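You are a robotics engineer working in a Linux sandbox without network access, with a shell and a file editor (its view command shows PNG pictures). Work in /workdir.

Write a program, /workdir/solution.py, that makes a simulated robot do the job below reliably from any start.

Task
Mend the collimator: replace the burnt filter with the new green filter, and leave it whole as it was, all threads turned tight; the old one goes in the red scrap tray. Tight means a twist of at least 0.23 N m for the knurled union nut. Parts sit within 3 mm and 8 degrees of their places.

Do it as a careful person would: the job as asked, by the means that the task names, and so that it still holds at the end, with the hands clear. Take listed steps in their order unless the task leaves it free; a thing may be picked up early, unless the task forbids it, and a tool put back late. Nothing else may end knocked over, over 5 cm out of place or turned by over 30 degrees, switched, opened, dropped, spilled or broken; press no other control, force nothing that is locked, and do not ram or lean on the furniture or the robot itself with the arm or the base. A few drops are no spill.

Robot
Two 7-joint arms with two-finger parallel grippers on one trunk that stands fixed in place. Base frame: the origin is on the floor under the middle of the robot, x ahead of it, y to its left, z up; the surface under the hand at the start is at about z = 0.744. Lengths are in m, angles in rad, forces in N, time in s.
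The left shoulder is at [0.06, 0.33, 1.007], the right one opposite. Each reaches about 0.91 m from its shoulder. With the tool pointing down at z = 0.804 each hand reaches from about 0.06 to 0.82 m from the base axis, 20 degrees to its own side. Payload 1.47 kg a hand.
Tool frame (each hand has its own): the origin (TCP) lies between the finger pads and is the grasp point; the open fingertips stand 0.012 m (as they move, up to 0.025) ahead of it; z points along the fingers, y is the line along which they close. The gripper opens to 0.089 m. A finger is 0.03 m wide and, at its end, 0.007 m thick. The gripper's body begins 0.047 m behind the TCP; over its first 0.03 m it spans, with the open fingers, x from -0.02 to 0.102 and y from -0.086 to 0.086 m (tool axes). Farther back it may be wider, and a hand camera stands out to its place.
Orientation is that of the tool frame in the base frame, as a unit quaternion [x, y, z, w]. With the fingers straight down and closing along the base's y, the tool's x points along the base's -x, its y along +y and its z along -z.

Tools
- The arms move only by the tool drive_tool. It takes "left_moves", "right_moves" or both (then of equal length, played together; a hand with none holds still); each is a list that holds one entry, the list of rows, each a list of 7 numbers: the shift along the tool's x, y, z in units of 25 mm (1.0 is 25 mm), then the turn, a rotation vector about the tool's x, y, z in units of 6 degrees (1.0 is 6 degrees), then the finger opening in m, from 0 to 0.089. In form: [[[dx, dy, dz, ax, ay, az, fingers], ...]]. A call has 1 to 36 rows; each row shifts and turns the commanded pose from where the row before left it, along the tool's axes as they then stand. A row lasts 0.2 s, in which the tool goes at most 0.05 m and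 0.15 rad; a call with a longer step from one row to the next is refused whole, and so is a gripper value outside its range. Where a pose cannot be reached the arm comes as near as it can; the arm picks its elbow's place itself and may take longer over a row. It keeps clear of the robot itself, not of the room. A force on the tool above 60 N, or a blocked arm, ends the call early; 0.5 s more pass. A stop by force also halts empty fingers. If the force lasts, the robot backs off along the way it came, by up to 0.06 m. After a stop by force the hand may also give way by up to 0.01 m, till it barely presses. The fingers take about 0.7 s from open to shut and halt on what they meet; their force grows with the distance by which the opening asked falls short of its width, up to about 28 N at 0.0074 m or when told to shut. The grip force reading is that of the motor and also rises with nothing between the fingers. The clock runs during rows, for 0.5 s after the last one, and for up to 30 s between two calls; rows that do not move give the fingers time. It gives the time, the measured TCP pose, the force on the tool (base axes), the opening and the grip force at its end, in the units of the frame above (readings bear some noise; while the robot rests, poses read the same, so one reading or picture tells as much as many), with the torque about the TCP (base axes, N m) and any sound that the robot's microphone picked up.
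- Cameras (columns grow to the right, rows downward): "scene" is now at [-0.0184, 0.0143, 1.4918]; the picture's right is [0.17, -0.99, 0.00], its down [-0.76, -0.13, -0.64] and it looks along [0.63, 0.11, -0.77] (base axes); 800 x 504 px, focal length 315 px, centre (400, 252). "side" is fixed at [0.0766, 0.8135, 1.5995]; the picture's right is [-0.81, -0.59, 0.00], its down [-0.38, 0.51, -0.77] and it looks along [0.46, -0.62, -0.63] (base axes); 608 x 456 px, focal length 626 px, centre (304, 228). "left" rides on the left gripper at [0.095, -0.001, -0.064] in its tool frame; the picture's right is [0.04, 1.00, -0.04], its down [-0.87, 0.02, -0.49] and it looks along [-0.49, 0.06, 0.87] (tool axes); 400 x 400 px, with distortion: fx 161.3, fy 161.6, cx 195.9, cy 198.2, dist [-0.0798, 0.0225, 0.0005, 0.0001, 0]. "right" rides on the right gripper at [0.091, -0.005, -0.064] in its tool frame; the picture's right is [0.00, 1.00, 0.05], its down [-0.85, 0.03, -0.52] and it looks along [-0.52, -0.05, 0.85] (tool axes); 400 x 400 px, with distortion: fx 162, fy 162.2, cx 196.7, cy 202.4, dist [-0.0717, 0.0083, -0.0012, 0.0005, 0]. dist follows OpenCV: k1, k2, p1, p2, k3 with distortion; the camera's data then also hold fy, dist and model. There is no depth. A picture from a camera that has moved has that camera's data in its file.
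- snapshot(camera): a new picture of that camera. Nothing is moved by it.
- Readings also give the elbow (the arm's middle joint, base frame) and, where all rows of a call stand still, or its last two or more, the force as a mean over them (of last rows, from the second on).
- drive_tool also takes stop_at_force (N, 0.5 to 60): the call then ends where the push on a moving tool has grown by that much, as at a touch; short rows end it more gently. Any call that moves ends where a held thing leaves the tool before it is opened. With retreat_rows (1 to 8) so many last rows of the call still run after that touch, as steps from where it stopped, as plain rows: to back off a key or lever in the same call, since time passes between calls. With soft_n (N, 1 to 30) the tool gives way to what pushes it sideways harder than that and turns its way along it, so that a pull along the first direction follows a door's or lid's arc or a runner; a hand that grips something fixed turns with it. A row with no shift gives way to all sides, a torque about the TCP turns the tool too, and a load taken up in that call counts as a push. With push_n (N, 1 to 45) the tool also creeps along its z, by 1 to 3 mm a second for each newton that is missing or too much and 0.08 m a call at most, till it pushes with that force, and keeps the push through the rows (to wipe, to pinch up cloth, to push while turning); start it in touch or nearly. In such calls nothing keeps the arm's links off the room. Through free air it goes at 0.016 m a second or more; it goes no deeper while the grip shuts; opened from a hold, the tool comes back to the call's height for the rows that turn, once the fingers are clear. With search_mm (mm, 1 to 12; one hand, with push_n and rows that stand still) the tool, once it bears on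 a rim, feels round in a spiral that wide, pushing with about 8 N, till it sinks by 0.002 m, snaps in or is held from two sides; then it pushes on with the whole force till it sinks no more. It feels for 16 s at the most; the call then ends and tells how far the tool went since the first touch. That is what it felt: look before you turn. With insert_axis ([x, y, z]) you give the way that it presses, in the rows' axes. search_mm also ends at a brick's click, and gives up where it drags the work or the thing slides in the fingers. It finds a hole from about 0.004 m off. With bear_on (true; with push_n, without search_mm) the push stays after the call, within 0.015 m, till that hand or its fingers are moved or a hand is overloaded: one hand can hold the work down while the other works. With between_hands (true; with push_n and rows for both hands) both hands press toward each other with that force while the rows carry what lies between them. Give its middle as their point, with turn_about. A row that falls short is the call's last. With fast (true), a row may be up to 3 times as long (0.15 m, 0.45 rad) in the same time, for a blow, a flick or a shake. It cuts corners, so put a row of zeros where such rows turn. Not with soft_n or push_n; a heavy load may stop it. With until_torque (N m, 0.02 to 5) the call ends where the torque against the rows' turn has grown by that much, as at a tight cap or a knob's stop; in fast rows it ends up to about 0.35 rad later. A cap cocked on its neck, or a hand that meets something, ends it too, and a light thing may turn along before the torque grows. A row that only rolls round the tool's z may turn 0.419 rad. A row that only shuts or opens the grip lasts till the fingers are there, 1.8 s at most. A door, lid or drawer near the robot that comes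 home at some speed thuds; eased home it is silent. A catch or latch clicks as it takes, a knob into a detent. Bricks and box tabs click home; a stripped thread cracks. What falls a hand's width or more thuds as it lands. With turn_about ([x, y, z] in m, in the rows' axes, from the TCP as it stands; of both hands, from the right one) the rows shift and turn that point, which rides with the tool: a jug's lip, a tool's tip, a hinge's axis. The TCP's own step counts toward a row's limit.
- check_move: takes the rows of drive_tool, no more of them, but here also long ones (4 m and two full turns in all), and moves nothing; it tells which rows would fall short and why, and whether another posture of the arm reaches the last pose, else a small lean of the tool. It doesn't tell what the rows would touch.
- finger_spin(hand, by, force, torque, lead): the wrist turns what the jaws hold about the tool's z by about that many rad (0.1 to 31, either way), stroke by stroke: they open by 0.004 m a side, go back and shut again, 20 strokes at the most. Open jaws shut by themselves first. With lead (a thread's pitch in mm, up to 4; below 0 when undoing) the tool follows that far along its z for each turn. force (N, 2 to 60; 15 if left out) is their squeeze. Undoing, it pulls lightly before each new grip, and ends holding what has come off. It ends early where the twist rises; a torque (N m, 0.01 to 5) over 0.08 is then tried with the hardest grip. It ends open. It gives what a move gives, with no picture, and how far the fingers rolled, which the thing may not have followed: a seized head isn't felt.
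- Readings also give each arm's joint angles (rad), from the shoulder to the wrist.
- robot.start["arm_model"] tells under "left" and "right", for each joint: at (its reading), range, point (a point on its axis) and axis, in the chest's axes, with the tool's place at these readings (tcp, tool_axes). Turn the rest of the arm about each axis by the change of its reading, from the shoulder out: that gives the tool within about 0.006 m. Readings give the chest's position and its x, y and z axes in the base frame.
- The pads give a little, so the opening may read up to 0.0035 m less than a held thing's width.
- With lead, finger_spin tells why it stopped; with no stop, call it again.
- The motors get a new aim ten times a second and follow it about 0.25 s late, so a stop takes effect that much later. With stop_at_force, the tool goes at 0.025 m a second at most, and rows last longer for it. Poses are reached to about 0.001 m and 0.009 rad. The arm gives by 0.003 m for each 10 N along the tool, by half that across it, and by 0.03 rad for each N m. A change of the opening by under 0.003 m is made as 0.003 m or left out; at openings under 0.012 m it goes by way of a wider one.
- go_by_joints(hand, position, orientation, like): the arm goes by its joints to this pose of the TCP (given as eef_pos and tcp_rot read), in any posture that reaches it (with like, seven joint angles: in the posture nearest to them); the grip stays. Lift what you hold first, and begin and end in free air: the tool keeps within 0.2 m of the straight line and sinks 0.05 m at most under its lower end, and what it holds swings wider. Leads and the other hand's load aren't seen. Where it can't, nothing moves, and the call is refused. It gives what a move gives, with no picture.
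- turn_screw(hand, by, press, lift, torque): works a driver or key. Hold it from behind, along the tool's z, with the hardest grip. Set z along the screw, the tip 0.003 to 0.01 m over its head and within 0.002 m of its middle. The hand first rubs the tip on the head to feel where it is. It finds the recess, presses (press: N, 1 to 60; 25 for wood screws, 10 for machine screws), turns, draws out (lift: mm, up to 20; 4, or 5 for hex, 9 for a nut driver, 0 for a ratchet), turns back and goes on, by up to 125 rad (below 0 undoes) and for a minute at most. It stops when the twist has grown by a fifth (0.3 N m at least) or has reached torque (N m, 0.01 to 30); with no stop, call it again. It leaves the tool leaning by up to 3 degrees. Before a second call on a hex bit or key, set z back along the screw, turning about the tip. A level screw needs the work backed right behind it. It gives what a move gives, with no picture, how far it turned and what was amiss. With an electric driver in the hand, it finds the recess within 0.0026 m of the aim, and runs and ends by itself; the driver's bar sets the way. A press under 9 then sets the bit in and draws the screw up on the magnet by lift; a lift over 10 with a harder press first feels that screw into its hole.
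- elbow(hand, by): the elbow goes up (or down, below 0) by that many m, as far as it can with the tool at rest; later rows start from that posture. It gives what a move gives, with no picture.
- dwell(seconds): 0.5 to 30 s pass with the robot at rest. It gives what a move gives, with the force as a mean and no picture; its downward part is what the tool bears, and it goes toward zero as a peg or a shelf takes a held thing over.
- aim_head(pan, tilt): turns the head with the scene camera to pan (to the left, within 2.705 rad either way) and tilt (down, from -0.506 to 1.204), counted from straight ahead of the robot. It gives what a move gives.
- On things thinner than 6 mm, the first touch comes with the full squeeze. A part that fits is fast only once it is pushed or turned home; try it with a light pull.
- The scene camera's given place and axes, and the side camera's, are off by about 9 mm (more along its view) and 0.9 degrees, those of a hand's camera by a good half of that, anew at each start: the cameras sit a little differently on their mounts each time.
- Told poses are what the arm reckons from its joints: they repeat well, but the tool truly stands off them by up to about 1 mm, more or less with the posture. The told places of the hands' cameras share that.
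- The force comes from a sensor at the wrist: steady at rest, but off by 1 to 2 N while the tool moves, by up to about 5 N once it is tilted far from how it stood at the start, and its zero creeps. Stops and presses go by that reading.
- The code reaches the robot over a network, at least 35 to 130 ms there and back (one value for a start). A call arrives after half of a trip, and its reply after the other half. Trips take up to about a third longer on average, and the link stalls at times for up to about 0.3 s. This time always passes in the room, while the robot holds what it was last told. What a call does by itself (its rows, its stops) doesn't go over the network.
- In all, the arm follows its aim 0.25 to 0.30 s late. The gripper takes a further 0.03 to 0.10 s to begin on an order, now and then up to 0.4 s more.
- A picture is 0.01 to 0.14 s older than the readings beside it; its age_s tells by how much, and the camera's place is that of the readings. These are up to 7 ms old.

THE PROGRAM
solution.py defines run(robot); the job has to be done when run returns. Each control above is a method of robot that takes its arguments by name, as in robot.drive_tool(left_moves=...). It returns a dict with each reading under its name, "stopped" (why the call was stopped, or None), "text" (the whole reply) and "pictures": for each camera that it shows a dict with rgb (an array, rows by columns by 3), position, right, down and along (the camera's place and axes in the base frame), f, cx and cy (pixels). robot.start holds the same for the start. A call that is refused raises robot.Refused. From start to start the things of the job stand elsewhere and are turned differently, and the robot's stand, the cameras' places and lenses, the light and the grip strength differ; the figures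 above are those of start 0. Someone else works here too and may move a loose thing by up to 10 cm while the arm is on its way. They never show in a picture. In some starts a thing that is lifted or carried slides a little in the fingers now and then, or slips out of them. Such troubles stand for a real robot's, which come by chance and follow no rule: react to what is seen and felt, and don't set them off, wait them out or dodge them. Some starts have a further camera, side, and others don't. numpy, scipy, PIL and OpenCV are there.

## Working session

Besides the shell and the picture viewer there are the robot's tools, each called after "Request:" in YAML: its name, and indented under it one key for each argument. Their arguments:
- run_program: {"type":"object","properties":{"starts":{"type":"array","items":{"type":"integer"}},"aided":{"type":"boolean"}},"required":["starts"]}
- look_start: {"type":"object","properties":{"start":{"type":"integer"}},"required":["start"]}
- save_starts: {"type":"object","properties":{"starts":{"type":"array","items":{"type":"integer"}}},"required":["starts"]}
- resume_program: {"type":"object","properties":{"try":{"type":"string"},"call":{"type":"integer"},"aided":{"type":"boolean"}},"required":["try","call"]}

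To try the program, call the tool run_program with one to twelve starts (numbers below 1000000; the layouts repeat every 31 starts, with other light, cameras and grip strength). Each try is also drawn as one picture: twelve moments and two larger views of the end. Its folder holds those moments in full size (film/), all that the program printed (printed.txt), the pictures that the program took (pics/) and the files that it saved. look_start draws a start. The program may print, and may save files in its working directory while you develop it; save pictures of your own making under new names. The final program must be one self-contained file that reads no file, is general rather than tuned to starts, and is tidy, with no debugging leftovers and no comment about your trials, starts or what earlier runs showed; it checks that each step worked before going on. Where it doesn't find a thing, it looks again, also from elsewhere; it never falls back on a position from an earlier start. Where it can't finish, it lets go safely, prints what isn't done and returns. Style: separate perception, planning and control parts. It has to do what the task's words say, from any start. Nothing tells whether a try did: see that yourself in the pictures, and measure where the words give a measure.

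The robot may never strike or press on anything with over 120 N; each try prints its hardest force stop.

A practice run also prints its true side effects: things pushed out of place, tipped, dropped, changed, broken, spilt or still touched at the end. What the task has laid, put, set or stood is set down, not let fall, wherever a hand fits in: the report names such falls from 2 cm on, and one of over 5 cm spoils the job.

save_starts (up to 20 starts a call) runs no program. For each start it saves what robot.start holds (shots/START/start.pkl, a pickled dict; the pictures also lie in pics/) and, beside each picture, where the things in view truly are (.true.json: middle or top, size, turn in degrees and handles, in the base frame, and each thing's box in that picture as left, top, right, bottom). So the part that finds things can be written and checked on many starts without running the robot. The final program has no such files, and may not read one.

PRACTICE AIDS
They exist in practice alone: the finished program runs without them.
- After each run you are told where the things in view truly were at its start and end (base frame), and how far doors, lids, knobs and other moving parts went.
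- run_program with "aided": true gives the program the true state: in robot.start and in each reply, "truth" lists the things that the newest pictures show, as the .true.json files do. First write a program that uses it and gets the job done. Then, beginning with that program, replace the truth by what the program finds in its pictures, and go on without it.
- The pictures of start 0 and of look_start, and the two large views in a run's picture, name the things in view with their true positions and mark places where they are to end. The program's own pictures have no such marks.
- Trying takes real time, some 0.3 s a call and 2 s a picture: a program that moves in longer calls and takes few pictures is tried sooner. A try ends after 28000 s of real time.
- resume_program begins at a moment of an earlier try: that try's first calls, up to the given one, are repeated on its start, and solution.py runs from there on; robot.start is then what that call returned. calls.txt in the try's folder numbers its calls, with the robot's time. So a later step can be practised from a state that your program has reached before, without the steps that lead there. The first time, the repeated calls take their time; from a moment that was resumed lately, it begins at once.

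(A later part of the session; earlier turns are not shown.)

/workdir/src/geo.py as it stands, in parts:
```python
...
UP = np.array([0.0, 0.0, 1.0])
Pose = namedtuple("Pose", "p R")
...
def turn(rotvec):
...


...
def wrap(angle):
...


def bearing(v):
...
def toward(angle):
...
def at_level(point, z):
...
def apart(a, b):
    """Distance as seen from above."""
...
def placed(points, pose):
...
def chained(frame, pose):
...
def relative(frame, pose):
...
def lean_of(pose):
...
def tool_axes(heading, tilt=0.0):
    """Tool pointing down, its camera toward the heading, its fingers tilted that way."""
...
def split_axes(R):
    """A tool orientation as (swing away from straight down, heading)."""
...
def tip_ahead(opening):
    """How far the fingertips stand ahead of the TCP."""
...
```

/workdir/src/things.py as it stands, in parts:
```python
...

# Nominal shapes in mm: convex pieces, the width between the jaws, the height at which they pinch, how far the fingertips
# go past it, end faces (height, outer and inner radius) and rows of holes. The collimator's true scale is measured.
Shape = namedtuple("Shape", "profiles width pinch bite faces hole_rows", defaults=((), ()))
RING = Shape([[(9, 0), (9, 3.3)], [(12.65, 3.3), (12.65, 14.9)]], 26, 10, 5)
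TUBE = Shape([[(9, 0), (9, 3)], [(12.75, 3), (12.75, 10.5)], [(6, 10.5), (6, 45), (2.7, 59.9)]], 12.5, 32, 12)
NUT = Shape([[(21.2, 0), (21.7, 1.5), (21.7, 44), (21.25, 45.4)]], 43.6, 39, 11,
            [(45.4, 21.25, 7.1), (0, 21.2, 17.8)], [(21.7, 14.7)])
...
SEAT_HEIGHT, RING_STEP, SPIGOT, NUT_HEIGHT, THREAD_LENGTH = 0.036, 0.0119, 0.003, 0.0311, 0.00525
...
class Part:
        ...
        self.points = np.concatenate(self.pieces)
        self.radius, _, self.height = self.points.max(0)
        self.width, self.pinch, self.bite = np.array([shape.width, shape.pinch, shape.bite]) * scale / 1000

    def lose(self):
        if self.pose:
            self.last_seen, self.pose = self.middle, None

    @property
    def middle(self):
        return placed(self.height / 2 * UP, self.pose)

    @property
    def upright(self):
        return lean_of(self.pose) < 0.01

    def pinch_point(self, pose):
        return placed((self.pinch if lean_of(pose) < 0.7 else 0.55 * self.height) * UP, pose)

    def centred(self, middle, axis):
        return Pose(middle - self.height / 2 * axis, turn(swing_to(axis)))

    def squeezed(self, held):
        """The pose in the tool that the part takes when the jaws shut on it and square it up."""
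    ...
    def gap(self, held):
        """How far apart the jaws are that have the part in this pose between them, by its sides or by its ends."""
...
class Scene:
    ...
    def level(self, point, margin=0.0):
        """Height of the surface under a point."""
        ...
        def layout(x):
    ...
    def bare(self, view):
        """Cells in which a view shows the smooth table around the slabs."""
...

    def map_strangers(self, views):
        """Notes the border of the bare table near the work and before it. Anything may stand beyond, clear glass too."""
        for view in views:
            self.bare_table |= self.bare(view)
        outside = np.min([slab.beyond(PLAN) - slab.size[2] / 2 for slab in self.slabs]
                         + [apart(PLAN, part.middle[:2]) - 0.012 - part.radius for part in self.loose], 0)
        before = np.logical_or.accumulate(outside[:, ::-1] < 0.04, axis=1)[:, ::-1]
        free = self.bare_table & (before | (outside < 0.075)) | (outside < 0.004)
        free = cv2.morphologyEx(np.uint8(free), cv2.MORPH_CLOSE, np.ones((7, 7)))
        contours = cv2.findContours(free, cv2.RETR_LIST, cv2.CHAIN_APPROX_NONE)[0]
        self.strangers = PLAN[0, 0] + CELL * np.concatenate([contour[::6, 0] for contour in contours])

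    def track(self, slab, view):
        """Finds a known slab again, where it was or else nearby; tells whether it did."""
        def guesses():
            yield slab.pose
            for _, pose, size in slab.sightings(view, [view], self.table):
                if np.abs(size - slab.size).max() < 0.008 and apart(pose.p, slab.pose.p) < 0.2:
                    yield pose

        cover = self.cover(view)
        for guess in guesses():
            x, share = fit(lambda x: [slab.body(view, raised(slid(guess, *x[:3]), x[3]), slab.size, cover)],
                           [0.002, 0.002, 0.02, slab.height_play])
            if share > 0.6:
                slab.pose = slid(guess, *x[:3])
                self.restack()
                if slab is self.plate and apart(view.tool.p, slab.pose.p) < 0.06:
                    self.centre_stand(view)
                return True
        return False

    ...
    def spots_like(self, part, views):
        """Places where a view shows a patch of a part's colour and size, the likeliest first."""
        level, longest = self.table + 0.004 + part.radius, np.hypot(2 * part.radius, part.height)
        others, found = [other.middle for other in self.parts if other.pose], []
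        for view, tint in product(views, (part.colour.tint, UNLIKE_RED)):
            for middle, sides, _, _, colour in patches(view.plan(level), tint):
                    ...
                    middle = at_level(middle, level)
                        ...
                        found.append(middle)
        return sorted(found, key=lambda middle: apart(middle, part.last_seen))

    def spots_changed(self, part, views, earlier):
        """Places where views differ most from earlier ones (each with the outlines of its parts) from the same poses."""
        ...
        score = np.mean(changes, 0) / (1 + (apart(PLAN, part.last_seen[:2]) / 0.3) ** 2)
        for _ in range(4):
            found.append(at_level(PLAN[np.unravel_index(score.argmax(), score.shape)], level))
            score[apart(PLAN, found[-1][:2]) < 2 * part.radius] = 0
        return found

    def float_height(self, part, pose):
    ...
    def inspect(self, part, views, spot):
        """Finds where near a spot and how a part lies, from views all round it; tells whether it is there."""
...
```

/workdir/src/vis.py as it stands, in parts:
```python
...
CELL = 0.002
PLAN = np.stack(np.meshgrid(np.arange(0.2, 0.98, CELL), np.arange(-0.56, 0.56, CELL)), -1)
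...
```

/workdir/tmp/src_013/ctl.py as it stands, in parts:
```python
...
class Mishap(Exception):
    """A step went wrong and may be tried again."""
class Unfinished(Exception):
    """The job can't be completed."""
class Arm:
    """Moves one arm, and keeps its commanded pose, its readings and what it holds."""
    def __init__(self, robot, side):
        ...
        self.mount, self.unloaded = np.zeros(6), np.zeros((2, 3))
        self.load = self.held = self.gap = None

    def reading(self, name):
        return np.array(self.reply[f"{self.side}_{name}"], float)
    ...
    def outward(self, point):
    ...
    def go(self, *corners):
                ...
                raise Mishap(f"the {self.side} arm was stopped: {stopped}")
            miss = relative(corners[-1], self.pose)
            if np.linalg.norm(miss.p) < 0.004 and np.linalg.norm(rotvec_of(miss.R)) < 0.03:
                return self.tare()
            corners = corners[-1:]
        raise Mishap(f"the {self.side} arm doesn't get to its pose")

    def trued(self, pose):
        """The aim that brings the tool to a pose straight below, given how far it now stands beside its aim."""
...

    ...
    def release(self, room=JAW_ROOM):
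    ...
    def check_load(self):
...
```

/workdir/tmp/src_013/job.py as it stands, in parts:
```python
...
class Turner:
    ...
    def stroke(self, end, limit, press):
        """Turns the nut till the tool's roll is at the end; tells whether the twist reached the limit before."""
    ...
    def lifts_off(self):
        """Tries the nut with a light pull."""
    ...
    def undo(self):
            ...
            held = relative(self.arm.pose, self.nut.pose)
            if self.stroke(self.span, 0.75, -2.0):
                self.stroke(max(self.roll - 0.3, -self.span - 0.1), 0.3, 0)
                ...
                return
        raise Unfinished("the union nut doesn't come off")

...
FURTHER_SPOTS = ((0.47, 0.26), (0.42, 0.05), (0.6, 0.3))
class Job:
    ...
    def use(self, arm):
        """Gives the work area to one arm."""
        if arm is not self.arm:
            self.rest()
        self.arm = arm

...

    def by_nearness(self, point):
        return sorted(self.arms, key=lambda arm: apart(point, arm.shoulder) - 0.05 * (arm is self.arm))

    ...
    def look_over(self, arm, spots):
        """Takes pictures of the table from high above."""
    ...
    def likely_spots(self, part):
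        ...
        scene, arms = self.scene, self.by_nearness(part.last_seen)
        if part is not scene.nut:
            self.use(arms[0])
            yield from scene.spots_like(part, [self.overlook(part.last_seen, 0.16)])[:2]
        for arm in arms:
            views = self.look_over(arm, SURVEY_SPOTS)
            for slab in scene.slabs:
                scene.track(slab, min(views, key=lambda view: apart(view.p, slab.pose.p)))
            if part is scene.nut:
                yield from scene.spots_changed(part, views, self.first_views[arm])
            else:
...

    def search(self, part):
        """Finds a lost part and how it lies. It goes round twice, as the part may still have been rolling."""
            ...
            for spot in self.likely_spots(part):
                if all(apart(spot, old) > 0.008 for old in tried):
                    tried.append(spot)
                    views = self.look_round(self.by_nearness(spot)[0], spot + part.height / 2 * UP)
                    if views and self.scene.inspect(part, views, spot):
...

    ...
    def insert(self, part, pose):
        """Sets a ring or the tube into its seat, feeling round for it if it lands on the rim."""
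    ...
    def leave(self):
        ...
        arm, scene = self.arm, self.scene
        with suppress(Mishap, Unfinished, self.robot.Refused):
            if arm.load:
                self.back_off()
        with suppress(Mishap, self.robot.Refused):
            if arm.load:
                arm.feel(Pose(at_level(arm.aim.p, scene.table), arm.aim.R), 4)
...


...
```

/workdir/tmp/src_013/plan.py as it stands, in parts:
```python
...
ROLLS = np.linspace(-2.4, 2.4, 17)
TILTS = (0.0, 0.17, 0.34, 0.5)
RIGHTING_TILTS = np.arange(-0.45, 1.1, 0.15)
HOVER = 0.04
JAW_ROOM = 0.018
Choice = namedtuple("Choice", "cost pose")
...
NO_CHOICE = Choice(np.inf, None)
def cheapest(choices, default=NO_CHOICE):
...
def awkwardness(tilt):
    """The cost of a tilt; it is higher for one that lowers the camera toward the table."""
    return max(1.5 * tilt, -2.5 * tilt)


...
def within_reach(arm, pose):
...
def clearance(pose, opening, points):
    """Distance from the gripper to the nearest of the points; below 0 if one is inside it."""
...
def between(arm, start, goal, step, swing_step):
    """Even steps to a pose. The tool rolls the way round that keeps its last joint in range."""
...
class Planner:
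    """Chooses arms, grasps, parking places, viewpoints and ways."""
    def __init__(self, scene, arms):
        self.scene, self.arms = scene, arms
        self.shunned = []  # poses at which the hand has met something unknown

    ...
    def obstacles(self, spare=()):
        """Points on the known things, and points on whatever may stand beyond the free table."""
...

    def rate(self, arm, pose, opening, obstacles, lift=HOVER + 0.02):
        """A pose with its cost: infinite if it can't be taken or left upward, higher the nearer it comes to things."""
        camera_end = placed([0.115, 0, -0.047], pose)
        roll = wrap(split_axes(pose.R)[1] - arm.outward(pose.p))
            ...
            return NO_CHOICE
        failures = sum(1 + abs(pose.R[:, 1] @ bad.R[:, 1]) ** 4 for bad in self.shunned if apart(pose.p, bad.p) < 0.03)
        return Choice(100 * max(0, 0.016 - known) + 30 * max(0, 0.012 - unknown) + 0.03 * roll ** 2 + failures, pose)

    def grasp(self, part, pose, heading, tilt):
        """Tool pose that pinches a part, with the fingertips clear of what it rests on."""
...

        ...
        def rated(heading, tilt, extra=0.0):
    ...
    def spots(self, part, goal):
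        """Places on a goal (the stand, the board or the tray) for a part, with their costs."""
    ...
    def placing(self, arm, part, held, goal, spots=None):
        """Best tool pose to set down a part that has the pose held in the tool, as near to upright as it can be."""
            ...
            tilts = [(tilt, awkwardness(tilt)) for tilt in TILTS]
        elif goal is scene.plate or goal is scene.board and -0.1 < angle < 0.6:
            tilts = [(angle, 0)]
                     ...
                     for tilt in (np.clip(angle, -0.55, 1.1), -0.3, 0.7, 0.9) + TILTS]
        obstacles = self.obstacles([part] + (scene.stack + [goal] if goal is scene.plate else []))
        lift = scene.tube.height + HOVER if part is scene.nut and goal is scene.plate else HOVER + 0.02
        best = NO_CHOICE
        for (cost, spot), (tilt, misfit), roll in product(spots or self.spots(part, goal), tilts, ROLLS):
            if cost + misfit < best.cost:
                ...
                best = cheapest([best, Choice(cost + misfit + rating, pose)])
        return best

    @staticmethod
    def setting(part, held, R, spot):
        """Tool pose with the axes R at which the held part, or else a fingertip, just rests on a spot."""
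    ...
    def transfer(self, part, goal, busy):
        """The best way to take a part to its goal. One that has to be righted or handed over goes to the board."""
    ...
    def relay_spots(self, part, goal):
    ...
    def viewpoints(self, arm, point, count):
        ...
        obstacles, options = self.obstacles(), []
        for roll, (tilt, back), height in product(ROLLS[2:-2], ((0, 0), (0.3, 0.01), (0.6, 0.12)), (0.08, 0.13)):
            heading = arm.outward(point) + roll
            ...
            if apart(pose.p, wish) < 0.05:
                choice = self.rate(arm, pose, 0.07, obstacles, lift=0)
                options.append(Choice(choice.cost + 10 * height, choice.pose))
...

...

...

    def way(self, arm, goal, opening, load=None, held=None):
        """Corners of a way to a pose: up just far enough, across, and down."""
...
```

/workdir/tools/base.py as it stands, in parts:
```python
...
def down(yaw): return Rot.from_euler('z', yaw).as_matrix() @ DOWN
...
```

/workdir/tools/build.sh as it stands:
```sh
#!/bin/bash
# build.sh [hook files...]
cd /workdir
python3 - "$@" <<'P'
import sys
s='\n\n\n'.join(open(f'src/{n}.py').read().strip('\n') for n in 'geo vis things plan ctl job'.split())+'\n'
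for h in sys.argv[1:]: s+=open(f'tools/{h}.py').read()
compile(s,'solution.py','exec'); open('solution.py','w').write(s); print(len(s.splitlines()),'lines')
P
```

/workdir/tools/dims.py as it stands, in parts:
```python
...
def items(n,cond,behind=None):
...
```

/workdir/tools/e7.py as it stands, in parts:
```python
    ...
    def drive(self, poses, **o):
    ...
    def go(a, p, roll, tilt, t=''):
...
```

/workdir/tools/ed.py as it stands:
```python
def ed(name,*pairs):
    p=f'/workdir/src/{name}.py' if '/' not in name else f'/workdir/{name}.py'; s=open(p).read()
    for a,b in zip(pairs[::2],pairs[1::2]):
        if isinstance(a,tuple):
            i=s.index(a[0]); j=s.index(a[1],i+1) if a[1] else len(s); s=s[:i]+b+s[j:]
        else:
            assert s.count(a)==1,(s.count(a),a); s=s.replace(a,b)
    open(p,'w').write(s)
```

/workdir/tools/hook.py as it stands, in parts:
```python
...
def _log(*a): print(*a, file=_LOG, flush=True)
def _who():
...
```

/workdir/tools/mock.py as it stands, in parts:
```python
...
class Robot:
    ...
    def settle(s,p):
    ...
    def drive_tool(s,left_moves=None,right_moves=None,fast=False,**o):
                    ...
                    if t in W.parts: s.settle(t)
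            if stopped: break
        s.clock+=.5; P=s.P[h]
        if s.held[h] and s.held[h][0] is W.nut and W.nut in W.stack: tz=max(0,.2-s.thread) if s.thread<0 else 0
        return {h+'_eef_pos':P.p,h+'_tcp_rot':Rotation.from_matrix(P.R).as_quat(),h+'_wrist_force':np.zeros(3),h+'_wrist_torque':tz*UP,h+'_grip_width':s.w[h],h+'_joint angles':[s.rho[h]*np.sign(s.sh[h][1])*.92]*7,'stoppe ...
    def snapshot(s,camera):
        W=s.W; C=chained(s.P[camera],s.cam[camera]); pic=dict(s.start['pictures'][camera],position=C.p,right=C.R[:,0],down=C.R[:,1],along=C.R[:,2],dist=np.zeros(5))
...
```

```bash
cd /workdir && PYTHONPATH=tools python3 - <<'E'
from ed import ed
ed('ctl','''        self.load = self.held = self.gap = None
''','''        self.load = self.held = self.gap = None
        self.knocks = 0
''','''    @property
    def wrench(self):''','''    @property
    def contorted(self):
        joints = self.reading("joint angles")
        return np.abs(joints[[0, 2, 4]]).max() > 1.9 or joints[5] < -0.2

    @property
    def wrench(self):''',('''            if stopped:
                raise Mishap(f"the {self.side} arm was stopped''','''            if np.linalg.norm(miss.p) < 0.004'''),'''            miss = relative(corners[-1], self.pose)
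            if stopped or np.linalg.norm(self.wrench[0]) > 12:
                self.knocks += 1
                raise (Mishap if self.knocks < 3 else Unfinished)(f"the {self.side} arm met something on its way")
''','''    def trued(self, pose):''','''    def go_afresh(self, pose):
        """Goes to a pose high in free air, into a posture like the one at the start."""
        try:
            self.reply = self.robot.go_by_joints(hand=self.side, position=pose.p.tolist(),
                                                 orientation=Rotation.from_matrix(pose.R).as_quat().tolist(),
                                                 like=list(self.robot.start[f"{self.side}_joint angles"]))
            self.aim = self.pose
        except self.robot.Refused:
            self.go(pose)

    def trued(self, pose):''')
ed('plan','''RIGHTING_TILTS = np.arange(-0.45, 1.1, 0.15)''','''RIGHTING_TILTS = np.arange(-0.75, 1.1, 0.15)''',
'''    return max(1.5 * tilt, -2.5 * tilt)
''','''    return max(0.8 * tilt, -1.5 * tilt) + 1.5 * tilt ** 2


def misfit(part, lean):
    """The cost of letting go of a part at a lean: it rocks upright, may just do so, ends lying or stays upside down."""
    if lean < 1.4 * part.shape.safe_lean:
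        return (lean > 0.01) + 1.5 * (lean / part.shape.safe_lean) ** 4
    return 14 + 3 * abs(lean - np.pi / 2) + 10 * (lean > 2.1)
''',('    def rate(self','''        camera_end = '''),'''    def rate(self, arm, pose, opening, obstacles, lift=HOVER + 0.02, caution=30):
        """A pose with its cost: infinite if it can't be taken or left upward, higher the nearer it comes to things."""
''',('''        failures = sum(''','    def grasp(self'),'''        failures = sum(1 + (pose.R[:, 1] @ bad.R[:, 1]) ** 4 + 4 * (np.trace(pose.R.T @ bad.R) > 2.8)
                       for bad in self.shunned if apart(pose.p, bad.p) < 0.03)
        nearness = 100 * max(0, 0.016 - known) + caution * max(0, 0.012 - unknown)
        return Choice(nearness + 0.03 * roll ** 2 + failures, pose)

''','poses at which the hand has met something unknown','poses that have failed',
('''        elif goal is scene.plate or goal is scene.board and''','''        obstacles = self.obstacles([part] +'''),'''        elif goal is scene.plate:
            tilts = [(angle, awkwardness(angle))]
        else:
            weight = 1 if goal is scene.board else 0.25
            tilts = [(tilt, awkwardness(tilt) + weight * misfit(part, abs(wrap(tilt - angle))))
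                     for tilt in (np.clip(angle, *RIGHTING_TILTS[[0, -1]]), *RIGHTING_TILTS)]
''',('''        for (cost, spot), (tilt, misfit), roll''','''        return best
'''),'''        for (tilt, extra), (cost, spot), roll in product(tilts, spots or self.spots(part, goal), ROLLS):
            if cost + extra < best.cost:
                pose = self.setting(part, held, tool_axes(arm.outward(spot) + roll, tilt), spot)
                rating = self.rate(arm, pose, part.gap(held) + JAW_ROOM, obstacles, lift).cost
                best = cheapest([best, Choice(cost + extra + rating, pose)])
''','(0.08, 0.13)):','(0.08, 0.13, 0.2)):','obstacles, lift=0)','obstacles, lift=0, caution=200)')
ed('things','''faces hole_rows", defaults''','''safe_lean faces hole_rows", defaults''','26, 10, 5)','26, 10, 5, 0.55)','12.5, 32, 12)','12.5, 32, 12, 0.27)','43.6, 39, 11,','43.6, 39, 11, 0.45,',
('# Nominal shapes','Shape = named'),'''# Nominal shapes in mm: convex pieces, the width between the jaws, the height at which they pinch, how far the fingertips
# go past it, the lean (rad) from which the part rocks upright, end faces (height, outer and inner radius) and rows of
# holes. The collimator's true scale is measured.
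''',('    def map_strangers','    def track('),'''    def map_strangers(self, views, spots=()):
        """Notes what isn't bare table near the work, near the spots and before them. Anything may stand there."""
        for view in views:
            self.bare_table |= self.bare(view)
        outside = np.min([slab.beyond(PLAN) - slab.size[2] / 2 for slab in self.slabs]
                         + [apart(PLAN, part.middle[:2]) - 0.012 - part.radius for part in self.loose]
                         + [np.maximum(apart(PLAN, spot[:2]), 0.04) for spot in spots], 0)
        before = np.logical_or.accumulate(outside[:, ::-1] < 0.04, axis=1)[:, ::-1]
        free = self.bare_table & (before | (outside < 0.075)) | (outside < 0.004)
        free = cv2.morphologyEx(np.uint8(free), cv2.MORPH_CLOSE, np.ones((7, 7)))
        border = [contour[::6, 0] for contour in cv2.findContours(free, cv2.RETR_LIST, cv2.CHAIN_APPROX_NONE)[0]]
        beyond = ((free == 0) & (outside < 0.2))[::20, ::20]
        self.strangers = np.vstack([PLAN[0, 0] + CELL * np.concatenate(border), PLAN[::20, ::20][beyond]])

    def on_table(self, spot):
        """Whether a spot is on a slab or next to where bare table has been seen."""
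        return self.level(spot, 0.02) > self.table or self.bare_table[apart(PLAN, spot[:2]) < 0.03].mean() > 0.2

''','''        for _ in range(4):
            found.append(at_level(PLAN''','''        for _ in range(6):
            found.append(at_level(PLAN''','''< 2 * part.radius] = 0
        return found''','''< 0.045] = 0
        return list(filter(self.on_table, found))''','''        return sorted(found, key=lambda middle''','''        return sorted(filter(self.on_table, found), key=lambda middle''')
ed('job',('''        if arm is not self.arm:
            self.rest()''','    def by_nearness'),'''        if arm is not self.arm or arm.contorted:
            self.rest()
        self.arm = arm

    def rest(self):
        arm = self.arm
        with suppress(Mishap):
            arm.go(within_reach(arm, Pose(at_level(arm.aim.p, 1.08), arm.aim.R)))
        if arm.pose.p[2] < 1.0:
            raise Mishap(f"the {arm.side} hand doesn't get clear of the table")
        arm.go_afresh(Pose(np.array([0.36, 1.2 * arm.shoulder[1], 1.1]), tool_axes(-arm.sense)))

    def travel(self, goal, opening=None):
        arm, load = self.arm, self.arm.load
        if opening and not load:
            arm.opening = opening
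        try:
            arm.go(*self.planner.way(arm, goal, max(arm.opening, arm.reading("grip_width")), load, arm.held))
        except Mishap:
            if arm.load is load:
                self.planner.shunned.append(goal)
            raise

''',('''            if part is scene.nut:
                yield from scene.spots_changed''','    def search'),'''            if part is not scene.nut:
                yield from scene.spots_like(part, views + self.look_over(arm, FURTHER_SPOTS))[:3]
            yield from scene.spots_changed(part, views, self.first_views[arm])[:3]

''','''> 0.008 for old in tried):
                    tried.append(spot)
''','''> 0.02 for old in tried):
                    tried.append(spot)
                    self.scene.map_strangers([], [spot])
''',('''            if self.stroke(self.span, 0.75, -2.0):''','''        raise Unfinished("the union nut doesn't come off")'''),'''            if self.scene.nut_rise < THREAD_LENGTH or not self.lifts_off():
                if self.stroke(self.span, 0.75, -2.0):
                    self.stroke(max(self.roll - 0.3, -self.span - 0.1), 0.3, 0)
                if not self.lifts_off():
                    continue
            self.scene.nut_rise = THREAD_LENGTH
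            self.nut.pose = Pose(chained(self.arm.pose, held).p, np.eye(3))
            return
''','''        with suppress(Mishap, self.robot.Refused):
            self.rest()''','''        with suppress(Mishap, Unfinished, self.robot.Refused):
            self.rest()''')
ed('tools/mock',"h+'_joint angles':[s.rho[h]*np.sign(s.sh[h][1])*.92]*7","h+'_joint angles':[0]*6+[s.rho[h]*np.sign(s.sh[h][1])*.92]","    def snapshot(s","""    def go_by_joints(s,hand,position,orientation,like):
        P=s.P[hand]=Pose(np.array(position),Rotation.from_quat(orientation).as_matrix()); s.rho[hand]=wrap(split_axes(P.R)[1]-bearing(P.p-s.sh[hand])); s.clock+=3
        return s.drive_tool(**{hand+'_moves':[[[0]*6+[s.w[hand]]]]})
    def snapshot(s""")
E
cat > tools/t_right.py <<'E'
"""planner only: how many moves does it take to right a tumbled part"""
import sys,time; sys.path.insert(0,'/workdir/tools')
args=sys.argv[1:]; sys.argv[1:]=[]
from mock import *
from multiprocessing import Pool
G2=load('geo','vis','things','plan','ctl')
def one(a):
    n,name,seed=a; r=Robot(n); W=r.W; rng=np.random.default_rng(seed); arms=[G2['Arm'](r,s) for s in('right','left')]; P=Planner(W,arms); T=layout(n)
    W.bare_table[:]=(PLAN[...,0]<W.plate.pose.p[0]+.17)
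    for k,t in T.items():
        if 'size' in t and not any(x.name in k for x in W.parts+W.slabs) and 'leaflet' not in k: W.bare_table&=apart(PLAN,np.array(t['centre'][:2]))>max(t['size'][:2])/2+.005
    part=[p for p in W.parts if name in p.name][0]; W.map_strangers([])
    while W.stack[-1] is not part:
        p=W.stack.pop(); p.pose=None; p.pose=Pose(P.spots(p,W.board)[0][1],np.eye(3))
    W.stack.pop()
    while True:
        m=W.plate.pose.p+(W.board.pose.p-W.plate.pose.p)*rng.uniform(.2,1)+rng.normal(size=3)*[.05,.05,0]; up=part is not W.tube and rng.random()<.25
        part.pose=part.centred(m,-UP if up else toward(rng.uniform(0,6.3))); r.settle(part); pts=placed(part.points,part.pose)
        if W.float_height(part,part.pose)>-.001 and all(apart(pts,o.middle).min()>o.radius+.006 for o in W.parts if o is not part) and W.bare_table[apart(PLAN,m[:2])<.025].all(): break
    out='%d %s lv%.0f:'%(n,'UD' if up else '',(W.level(m)-W.table)*1e3); t0=time.time(); arm=arms[1]
    for k in range(5):
        W.map_strangers([]); t=P.transfer(part,W.plate,arm)
        if t is None: return out+' UNREACHABLE %s'%np.round(m,2)
        arm=t.arm; held=part.squeezed(relative(t.grasp,part.pose)); pose=P.placing(arm,part,held,t.goal,P.relay_spots(part,W.plate)).pose
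        ob=P.obstacles([part]); u=min(clearance(q,part.gap(held)+JAW_ROOM,ob[1]) for q in (t.grasp,pose))
        part.pose=chained(pose,held); out+=' %s%s(%.2f>%.2f l%.0f u%.0f)'%(arm.side[0],'E'*int(part.gap(held)!=part.width),np.arcsin(t.grasp.R[2,0]),np.arcsin(pose.R[2,0]),np.degrees(lean_of(part.pose)),u*1e3); r.settle(part)
        if part.upright: return out+' t%.0f'%(time.time()-t0)
        P.shunned.append(pose)
    return out+' LOOP'
with Pool(2) as p: print('\n'.join(p.map(one,[(k%31,args[0],k) for k in range(int(args[1]))])))
E
export OMP_NUM_THREADS=1 OPENBLAS_NUM_THREADS=1; time timeout 550 python3 tools/t_right.py nut 12
```

```text
0  lv8: l(-0.15>1.05 l21 u8) t4
1 UD lv0: l(0.75>-0.45 l111 u11) l(-0.30>1.05 l13 u10) t8
2  lv8: l(-0.30>0.90 l21 u12) t2
3 UD lv0: l(0.90>-0.30 l111 u12) lE(0.17>0.00 l90 u7) l(-0.45>0.90 l13 u18) t6
4  lv8: l(-0.45>0.75 l21 u1) t3
5 UD lv7: l(-0.30>0.75 l120 u36) l(-0.15>1.05 l21 u23) t6
6  lv0: l(-0.45>0.90 l13 u6) t1
7  lv8: l(-0.15>1.05 l21 u-12) t3
8  lv0: l(0.90>-0.30 l21 u-29) t3
9  lv8: l(-0.15>1.05 l21 u-6) t3
10  lv8: lE(0.17>0.00 l90 u32) l(-0.15>1.05 l21 u-9) t12
11  lv7: l(0.60>-0.60 l21 u-21) t2
real	0m32.597s
user	0m53.854s
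sys	0m0.243s
```

```bash
cd /workdir && PYTHONPATH=tools python3 - <<'E'
from ed import ed
ed('plan','+ 1.5 * tilt ** 2','+ 3.5 * tilt ** 4','caution=30','caution=60','return 14 + 3 * abs(lean - np.pi / 2) + 10 * (lean > 2.1)','return 16 + 6 * abs(lean - np.pi / 2) + 10 * (lean > 2.1)')
E
export OMP_NUM_THREADS=1 OPENBLAS_NUM_THREADS=1; time (timeout 550 python3 tools/t_right.py nut 40 | paste - -; python3 tools/t_right.py tube 30 | paste - -; python3 tools/t_right.py disc 20 | paste - -)
```

```text
0  lv8: lE(0.00>0.00 l90 u30) lE(0.17>0.00 l90 u13) l(-0.30>0.90 l21 u4) t14	1 UD lv0: l(0.75>-0.60 l103 u11) lE(0.00>0.00 l90 u52) l(0.60>-0.60 l21 u-20) t15
2  lv8: l(-0.45>0.75 l21 u2) t2	3 UD lv0: l(0.75>-0.45 l111 u12) lE(0.17>0.00 l90 u13) lE(0.17>0.00 l90 u15) l(0.60>-0.60 l21 u37) t15
4  lv8: l(-0.45>0.75 l21 u1) t4	5 UD lv7: l(0.75>-0.60 l103 u16) lE(0.00>0.00 l90 u51) l(-0.30>0.90 l21 u8) t10
6  lv0: l(-0.45>0.75 l21 u6) t1	7  lv8: lE(0.34>0.00 l90 u6) l(0.60>-0.60 l21 u20) t5
8  lv0: l(0.90>-0.30 l21 u-29) t3	9  lv8: l(-0.45>0.75 l21 u-47) t4
10  lv8: lE(0.17>0.00 l90 u32) l(0.60>-0.60 l21 u-23) t12	11  lv7: lE(0.00>0.00 l90 u13) l(0.60>-0.60 l21 u20) t5
12  lv0: l(-0.45>0.75 l21 u-24) t1	13 UD lv0: l(0.75>-0.60 l103 u23) lE(0.00>0.00 l90 u52) l(0.60>-0.60 l21 u-24) t13
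14  lv8: lE(0.00>0.00 l90 u17) lE(0.00>0.00 l90 u15) r(0.60>-0.60 l21 u13) t8	15  lv8: lE(0.00>0.00 l90 u20) lE(0.00>0.00 l90 u24) l(-0.45>0.75 l21 u11) t12
16  lv8: lE(0.00>0.00 l90 u24) lE(0.00>0.00 l90 u21) l(-0.45>0.75 l21 u8) t10	17  lv0: r(0.60>-0.60 l21 u1) t0
18  lv9: l(-0.45>0.75 l21 u-5) t3	19  lv0: l(-0.45>0.75 l21 u14) t2
20  lv19: l(0.75>-0.45 l21 u13) t0	21  lv19: UNREACHABLE [0.74 0.08 0.75]
22  lv17: r(0.00>0.00 l90 u-55) rE(0.00>0.00 l90 u33) r(-0.45>0.75 l21 u-3) t19	23  lv8: lE(0.17>0.17 l90 u16) l(0.60>-0.60 l21 u19) t2
24  lv7: l(0.60>-0.60 l21 u33) t1	25 UD lv19: l(0.75>-0.60 l103 u16) lE(0.00>0.00 l90 u9) l(0.30>-0.75 l30 u1) t11
26  lv0: l(0.60>-0.60 l21 u20) t4	27 UD lv8: l(-0.60>0.75 l103 u56) l(-0.45>0.75 l21 u15) t7
28 UD lv9: l(-0.45>0.75 l111 u24) l(0.15>0.15 l90 u-14) lE(0.00>0.17 l90 u13) lE(0.17>0.00 l90 u11) l(-0.30>0.90 l21 u14) t12	29  lv18: l(-0.45>0.75 l21 u36) t2
30  lv8: lE(0.00>0.00 l90 u13) l(0.45>-0.60 l30 u12) t10	0  lv8: lE(0.00>0.00 l90 u30) l(0.75>-0.45 l21 u40) t8
1  lv0: l(-0.45>0.75 l21 u18) t1	2  lv8: l(-0.45>0.75 l21 u10) t1
3  lv8: lE(0.50>0.00 l90 u17) l(0.60>-0.60 l21 u37) t2	4 UD lv8: l(0.60>-0.45 l120 u13) l(0.60>-0.60 l21 u1) t8
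5  lv17: rE(0.00>0.00 l90 u47) l(0.60>-0.60 l21 u-17) t5	6  lv18: l(0.75>-0.45 l21 u15) t1
7  lv8: l(0.60>-0.60 l21 u20) t3	8  lv8: lE(0.00>0.00 l90 u13) l(-0.45>0.75 l21 u4) t5
0  lv8: lE(0.00>0.00 l90 u24) lE(0.00>0.00 l90 u41) lE(0.00>0.00 l90 u52) rE(0.00>0.17 l90 u33) r(1.05>-0.70 l0 u20) t24	1  lv0: l(0.60>0.45 l91 u-25) lE(0.00>0.00 l90 u17) l(-0.45>1.05 l15 u-1) t13
2  lv8: l(-0.45>1.05 l14 u53) t2	3  lv0: l(0.90>-0.60 l14 u-16) t2
4  lv0: l(0.75>0.75 l100 u-43) lE(0.00>0.00 l90 u12) rE(0.00>0.17 l90 u13) lE(0.00>0.00 l90 u14) rE(0.00>0.00 l90 u21) LOOP	5  lv7: lE(0.00>0.00 l90 u40) lE(0.00>0.00 l90 u40) lE(0.50>0.17 l90 u16) r(0.90>-0.60 l15 u-0) t17
6  lv0: lE(0.34>0.00 l90 u-19) lE(0.00>0.00 l90 u13) lE(0.00>0.00 l90 u40) lE(0.00>0.00 l90 u13) lE(0.17>0.00 l90 u12) LOOP	7  lv0: l(1.05>0.75 l117 u19) lE(0.34>0.00 l90 u23) lE(0.17>0.00 l90 u27) lE(0.00>0.00 l90 u29) lE(0.00>0.00 l90 u41) LOOP
8  lv0: r(1.05>-0.60 l6 u-3) t0	9  lv8: l(0.15>0.00 l91 u15) lE(0.17>0.00 l90 u24) lE(0.00>0.00 l90 u11) lE(0.50>0.00 l90 u-0) lE(0.50>0.00 l90 u33) LOOP
10  lv8: l(-0.60>0.90 l14 u18) t6	11  lv7: l(0.00>0.15 l91 u29) lE(0.00>0.00 l90 u54) rE(0.00>0.00 l90 u51) rE(0.00>0.17 l90 u48) r(0.90>-0.60 l14 u12) t22
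12  lv0: l(0.15>0.00 l91 u14) lE(0.00>0.34 l90 u22) lE(0.00>0.00 l90 u16) lE(0.34>0.00 l90 u5) lE(0.34>0.17 l90 u6) LOOP	13  lv0: lE(0.17>0.00 l90 u15) lE(0.50>0.00 l90 u15) lE(0.00>0.00 l90 u44) lE(0.00>0.00 l90 u16) lE(0.00>0.17 l90 u13) LOOP
14  lv0: l(1.05>-0.60 l6 u-58) t0	15  lv0: l(0.15>0.30 l91 u-15) lE(0.00>0.00 l90 u51) rE(0.17>0.00 l90 u19) rE(0.50>0.00 l90 u26) rE(0.50>0.00 l90 u24) LOOP
16  lv18: lE(0.00>0.00 l90 u21) lE(0.50>0.00 l90 u7) lE(0.00>0.00 l90 u21) lE(0.00>0.00 l90 u41) lE(0.17>0.00 l90 u17) LOOP	17  lv0: lE(0.00>0.00 l90 u33) lE(0.50>0.00 l90 u18) lE(0.50>0.00 l90 u34) lE(0.00>0.00 l90 u20) lE(0.00>0.00 l90 u7) LOOP
18  lv9: l(-0.45>1.05 l14 u-22) t2	19  lv0: l(0.15>0.00 l91 u10) lE(0.34>0.00 l90 u4) lE(0.00>0.00 l90 u41) lE(0.17>0.00 l90 u11) lE(0.50>0.00 l90 u-13) LOOP
20  lv19: l(0.90>-0.60 l15 u7) t2	21  lv19: l(0.30>0.15 l91 u7) lE(0.00>0.00 l90 u16) lE(0.00>0.00 l90 u13) lE(0.34>0.00 l90 u2) lE(0.34>0.00 l90 u10) LOOP
22  lv8: lE(0.00>0.00 l90 u-10) lE(0.50>0.00 l90 u8) lE(0.34>0.00 l90 u11) lE(0.00>0.17 l90 u-5) rE(0.00>0.17 l90 u23) LOOP	23  lv8: lE(0.00>0.00 l90 u21) lE(0.50>0.00 l90 u11) lE(0.50>0.00 l90 u16) lE(0.50>0.00 l90 u-6) lE(0.00>0.00 l90 u39) LOOP
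24  lv7: lE(0.34>0.00 l90 u8) lE(0.00>0.00 l90 u16) lE(0.00>0.00 l90 u13) lE(0.00>0.00 l90 u42) lE(0.00>0.17 l90 u44) LOOP	25  lv19: l(-0.15>0.00 l92 u13) lE(0.34>0.00 l90 u5) lE(0.34>0.00 l90 u12) lE(0.50>0.00 l90 u8) lE(0.00>0.00 l90 u-10) LOOP
26  lv0: lE(0.00>0.00 l90 u44) l(-0.60>0.90 l14 u9) t7	27  lv8: lE(0.34>0.00 l90 u22) lE(0.00>0.00 l90 u15) lE(0.34>0.00 l90 u5) lE(0.50>0.00 l90 u12) lE(0.50>0.00 l90 u14) LOOP
28  lv9: lE(0.17>0.00 l90 u17) lE(0.00>0.00 l90 u41) lE(0.00>0.00 l90 u19) lE(0.50>0.00 l90 u-4) lE(0.17>0.00 l90 u19) LOOP	29  lv18: lE(0.00>0.00 l90 u34) lE(0.17>0.00 l90 u46) lE(0.00>0.00 l90 u47) lE(0.34>0.00 l90 u25) lE(0.00>0.00 l90 u19) LOOP
0  lv8: lE(0.17>0.00 l90 u28) lE(0.00>0.00 l90 u25) l(0.45>-0.60 l30 u-32) t5	1  lv8: l(0.75>-0.45 l21 u34) t1
2  lv0: UNREACHABLE [0.7  0.13 0.73]	3 UD lv0: l(-0.45>0.60 l120 u18) lE(0.17>0.17 l90 u-5) l(-0.15>0.90 l30 u10) t4
4  lv0: UNREACHABLE [0.56 0.04 0.74]	5 UD lv7: l(-0.30>0.75 l120 u7) lE(0.00>0.00 l90 u16) l(-0.30>0.75 l30 u24) t11
6  lv0: l(0.75>-0.45 l21 u8) t0	7  lv8: lE(0.00>0.00 l90 u27) lE(0.50>0.00 l90 u-17) lE(0.00>0.00 l90 u-2) l(0.60>-0.60 l21 u-13) t16
8  lv0: l(0.90>-0.30 l21 u-50) t0	9  lv8: lE(0.00>0.00 l90 u43) l(-0.30>0.75 l30 u14) t6
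10  lv8: lE(0.00>0.00 l90 u51) l(-0.30>0.75 l30 u33) t8	11  lv7: l(0.60>-0.45 l30 u20) t3
12  lv0: lE(0.34>0.00 l90 u5) lE(0.17>0.17 l90 u-6) l(0.45>-0.60 l30 u16) t10	13 UD lv0: l(0.75>-0.45 l111 u23) lE(0.34>0.00 l90 u9) lE(0.00>0.00 l90 u19) lE(0.00>0.00 l90 u19) lE(0.17>0.00 l90 u-7) LOOP
14  lv0: UNREACHABLE [0.61 0.03 0.74]	15  lv0: UNREACHABLE [0.66 0.01 0.74]
16  lv0: l(-0.30>0.75 l30 u10) t2	17  lv0: l(-0.45>0.75 l21 u31) t1
18  lv9: l(-0.30>0.75 l30 u8) t3	19  lv0: l(0.60>-0.45 l30 u16) t2
real	8m19.770s
user	15m26.940s
sys	0m1.889s
```

```bash
cd /workdir && PYTHONPATH=tools python3 - <<'E'
from ed import ed
ed('plan',('''        if part.gap(held) != part.width:''','''        obstacles = self.obstacles([part] +'''),'''        weight = 1 if goal is scene.board else 0.25
        if goal is scene.plate:
            leans = [(angle, 0)]
        elif part.gap(held) != part.width:
            leans = [(tilt, np.pi / 2) for tilt in TILTS]
        else:
            leans = [(tilt, abs(wrap(tilt - angle))) for tilt in (np.clip(angle, *RIGHTING_TILTS[[0, -1]]), *RIGHTING_TILTS)]
        tilts = [(tilt, awkwardness(tilt) + weight * misfit(part, lean)) for tilt, lean in leans]
''','''    def grasp(self, part, pose, heading, tilt):
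        """Tool pose that pinches a part, with the fingertips clear of what it rests on."""''','''    def grasp(self, part, pose, heading, tilt, off_centre=0.0):
        """Tool pose that pinches a part, with the fingertips clear of what it rests on."""''',
'+ part.bite * R[:, 2]\n','+ part.bite * R[:, 2] + off_centre * R[:, 0]\n',
'''np.clip(0.018 * np.sin(tilt), -0.009, 0.009) * R[:, 0]''','''np.clip(0.018 * np.sin(tilt), -0.009, 0.009) * R[:, 0] * (not off_centre)''',
('''        def rated(heading''','''        if abs(part.pose.R[2, 2]) > 0.9999'''),'''        def rated(heading, tilt, extra=0.0):
            for off_centre in (0, 0.005, -0.005, 0.009, -0.009):
                pose = self.grasp(part, part.pose, heading, tilt, off_centre)
                gap = part.gap(relative(pose, part.pose))
                bite = tip_ahead(gap) - (part.pinch_point(part.pose) - pose.p) @ pose.R[:, 2]
                bite += 0.003 * (lean_of(part.pose) < 0.7)
                choice = self.rate(arm, pose, gap + JAW_ROOM, obstacles) if bite > 0 else NO_CHOICE
                if choice.pose:
                    return Choice(choice.cost + extra + 600 * max(0, 0.005 - bite) + 200 * abs(off_centre), pose)
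            return NO_CHOICE

''')
E
export OMP_NUM_THREADS=1 OPENBLAS_NUM_THREADS=1; time (python3 tools/t_right.py tube 24 | paste - - -; python3 tools/t_right.py disc 24 | paste - - -)
```

```text
0  lv8: r(0.90>-0.60 l15 u12) t1	1  lv0: l(0.60>0.45 l91 u-25) l(0.90>-0.60 l15 u-55) t6	2  lv8: l(-0.45>1.05 l14 u53) t2
3  lv0: l(0.90>-0.60 l14 u-16) t2	4  lv0: lE(0.17>0.00 l90 u18) l(0.30>0.15 l91 u7) r(0.00>0.15 l91 u4) l(0.90>-0.60 l14 u-62) t19	5  lv7: l(0.00>0.15 l91 u24) r(0.90>-0.60 l14 u3) t8
6  lv0: r(0.90>-0.60 l14 u5) t1	7  lv0: l(1.05>0.75 l117 u19) l(0.00>0.15 l91 u28) r(-0.30>-0.45 l91 u7) l(0.00>0.15 l91 u33) l(0.15>0.00 l91 u50) LOOP	8  lv0: r(1.05>-0.60 l6 u-3) t0
9  lv8: l(0.15>0.00 l91 u15) l(0.00>0.15 l91 u52) r(0.90>-0.60 l15 u-20) t13	10  lv8: l(-0.60>0.90 l14 u18) t5	11  lv7: l(-0.45>1.05 l15 u-5) t2
12  lv0: l(0.15>0.00 l91 u14) r(-0.60>0.90 l14 u-9) t6	13  lv0: l(0.00>0.15 l91 u18) l(-0.45>1.05 l15 u5) t5	14  lv0: l(1.05>-0.60 l6 u-58) t1
15  lv0: l(0.15>0.30 l91 u-15) l(-0.45>1.05 l14 u9) t4	16  lv18: l(-0.60>0.90 l15 u29) t2	17  lv0: l(-0.45>1.05 l15 u16) t1
18  lv9: l(-0.45>1.05 l14 u-22) t2	19  lv0: l(0.15>0.00 l91 u10) l(-0.45>1.05 l14 u-4) t4	20  lv19: l(0.90>-0.60 l15 u7) t2
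21  lv19: l(-0.45>1.05 l15 u34) t1	22  lv8: r(0.90>-0.60 l14 u-1) t3	23  lv8: l(1.05>-0.70 l0 u-14) t1
0  lv8: lE(0.17>0.00 l90 u28) lE(0.00>0.00 l90 u25) l(0.45>-0.60 l30 u-32) t7	1  lv8: l(0.75>-0.45 l21 u34) t2	2  lv0: UNREACHABLE [0.7  0.13 0.73]
3 UD lv0: l(-0.45>0.60 l120 u18) l(-0.15>0.90 l30 u10) t3	4  lv0: r(0.30>-0.60 l38 u16) t1	5 UD lv7: l(-0.30>0.75 l120 u7) l(-0.30>0.75 l30 u44) t7
6  lv0: l(0.75>-0.45 l21 u8) t1	7  lv8: l(0.00>0.90 l38 u1) t1	8  lv0: l(0.90>-0.30 l21 u-50) t2
9  lv8: l(-0.30>0.75 l30 u-29) t3	10  lv8: l(-0.30>0.75 l30 u13) t3	11  lv7: l(0.60>-0.45 l30 u20) t3
12  lv0: l(-0.15>0.90 l30 u-13) t2	13 UD lv0: l(0.75>-0.45 l111 u23) l(0.90>-0.30 l21 u-59) t6	14  lv0: l(-0.30>0.75 l30 u-37) t3
15  lv0: lE(0.00>0.00 l90 u15) l(-0.60>0.60 l21 u-49) t6	16  lv0: l(-0.30>0.75 l30 u10) t2	17  lv0: l(-0.45>0.75 l21 u31) t1
18  lv9: l(-0.30>0.75 l30 u8) t3	19  lv0: l(0.60>-0.45 l30 u16) t2	20  lv19: l(0.75>-0.45 l21 u14) t2
21  lv19: l(0.15>1.05 l38 u-2) t1	22  lv17: l(-0.30>0.75 l30 u-1) t6	23  lv0: l(0.60>0.60 l90 u15) l(0.00>0.90 l38 u-55) t3
real	1m42.722s
user	3m9.187s
sys	0m0.539s
```

```bash
cd /workdir && cat > tools/drops.py <<'E'


# ---- dev: staged drops to practise recovery
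_rng = None; _go0, _feel0 = Arm.go, Arm.feel; _done = []
def _due(self, odds):
    global _rng
    if _rng is None: _rng = np.random.default_rng(int(abs(self.robot.start['pictures']['left']['f']) * 1000) + 1)
    return self.load.upright and len(_done) < 2 and self.load.name not in _done and _rng.random() < odds.get(self.load.name.split()[1], odds['*'])
def _drop(self, poses):
    part = self.load; self.drive(poses); self.check_load(); _done.append(part.name); _log('STAGED drop', part.name, part.middle * 1e3)
    self.release(0.006); part.lose(); self.opening = 0.0
    raise Mishap('staged ' + part.name)
def _go(self, *corners):
    if self.load and 'bring_over' in _who() and _due(self, {'nut': .5, 'tube': .2, '*': .25}):
        poses, start = [], self.aim
        for c in corners: poses += between(self, start, c, .015, .14); start = c
        poses = [within_reach(self, p) for p in poses[:1 + int(len(poses) * _rng.uniform(0, 1))]]; last = poses[-1]
        _drop(self, poses + [Pose(last.p + .004 * UP, turn(_rng.uniform(0, .1) * toward(_rng.uniform(0, 6.3))) @ last.R)])
    return _go0(self, *corners)
def _feel(self, goal, force, step=0.005):
    if self.load and _who().startswith('lift') and _due(self, {'nut': .25, '*': .06}):
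        poses = between(self, self.aim, goal, .005, .05); _drop(self, poses[:1 + int(len(poses) * _rng.uniform(.3, 1))])
    return _feel0(self, goal, force, step)
Arm.go, Arm.feel = _go, _feel
E
PYTHONPATH=tools python3 - <<'E'
from ed import ed
ed('tools/hook',"'share %.2f' % max(_S['shares'] + [0])","'share %.2f' % (self.last_score if name == 'inspect' else max(_S['shares'] + [0]))","def _init(self, robot)","""_af0 = Arm.go_afresh
def _af(self, pose): _af0(self, pose); _S['n'] += 1; _log('J%d' % _S['n'], self.side, self.reading('joint angles'), self.reply['stopped'])
Arm.go_afresh = _af
def _init(self, robot)""")
E
tools/build.sh hook; export OMP_NUM_THREADS=1 OPENBLAS_NUM_THREADS=1; timeout 560 python3 tools/mock.py 27 23 2:drop,nut 5:drop,burnt 8:move,nut,100 2>&1 | cut -c1-220
```

```text
1755 lines
27 OK clock 420 cpu 10 l.17 l.17 l.17 l.17 l.17 l.17 l.17 l.17 l.17 l.17 l.17 l.17 l.17 r.17 r.34 l.17 l.17 l.17 l.17 l.17 l.17 l.17 l.17 l.17 l.17 l.17 l.17 l.17 
23 OK clock 359 cpu 9 r0 r0 r0 r0 r0 r0 r.34 r0 r0 r.34 r0 r0 r0 r0 r0 r0 
  MOCK drop union nut [0.6 0.2 0.8] [-0. -0. -1.]
Trying again: the union nut slipped out.
2:drop,nut OK clock 458 cpu 30 l.17 l.17 l.17 l.17 l.17 l.17 l.17 l.17 l0 l.30 l0 l0 l.17 l-.6 l.90 l.17 l.17 l.17 l.17 l.17 l.17 l.17 l.17 
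  MOCK drop burnt filter [ 0.6 -0.2  0.8] [ 0.1 -1.   0. ]
Trying again: the burnt filter slipped out.
5:drop,burnt OK clock 499 cpu 21 r.17 r.17 r.17 r.17 r.17 r.17 r.17 r.17 l.34 r0 r0 r.30 l.34 l.34 l.34 l.34 l.34 l.34 l.34 l.34 l.34 l.34 l.34 l.34 l.34 l.34 l.34 l.34 l.34 l.34 
  MOCK move union nut
8:move,nut,100 OK clock 397 cpu 15 r0 r0 r0 r0 r0 r.34 r.17 r0 l.17 l.17 l.17 l.17 l.17 l.17 l.17 l.17 l.17 l.17 l.17 l.17 
```

```bash
cd /workdir && tools/build.sh hook drops && cat > tools/res.sh <<'E'
#!/bin/bash
# res.sh RUNPREFIX : one line of steps per try
for r in /workdir/runs/$1*; do echo "$(basename $r): $(grep "STAGED\|^! \|^> pick\|^> search\|inspect\|^END\|Traceback" $r/log.txt | sed -E 's/service //g; s/collimator //g; s/union //g; s/pinhole //g; s/ filter//g; s/scrap //g; s/^> pick (\w+) \/ (.).*/\1>\2/; s/^> search (\w+)/?\1/; s/STAGED drop (\w+).*/DROP/; s/^! .*staged.*//; s/^! \w+: \w+\(.the (.{1,34}).*/!(\1)/; s/.*inspect \w+ False share 0(...).*/x\1/; s/.*inspect.*True share [01](...).*lean (.*)/[\1 \2]/; s/.*inspect.*True share [01](...).*/[\1]/; s/END real //' | paste -sd' ' | tr -s ' ' | cut -c1-${2:-600})"; done
E
chmod +x tools/res.sh
```

```text
1779 lines
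```

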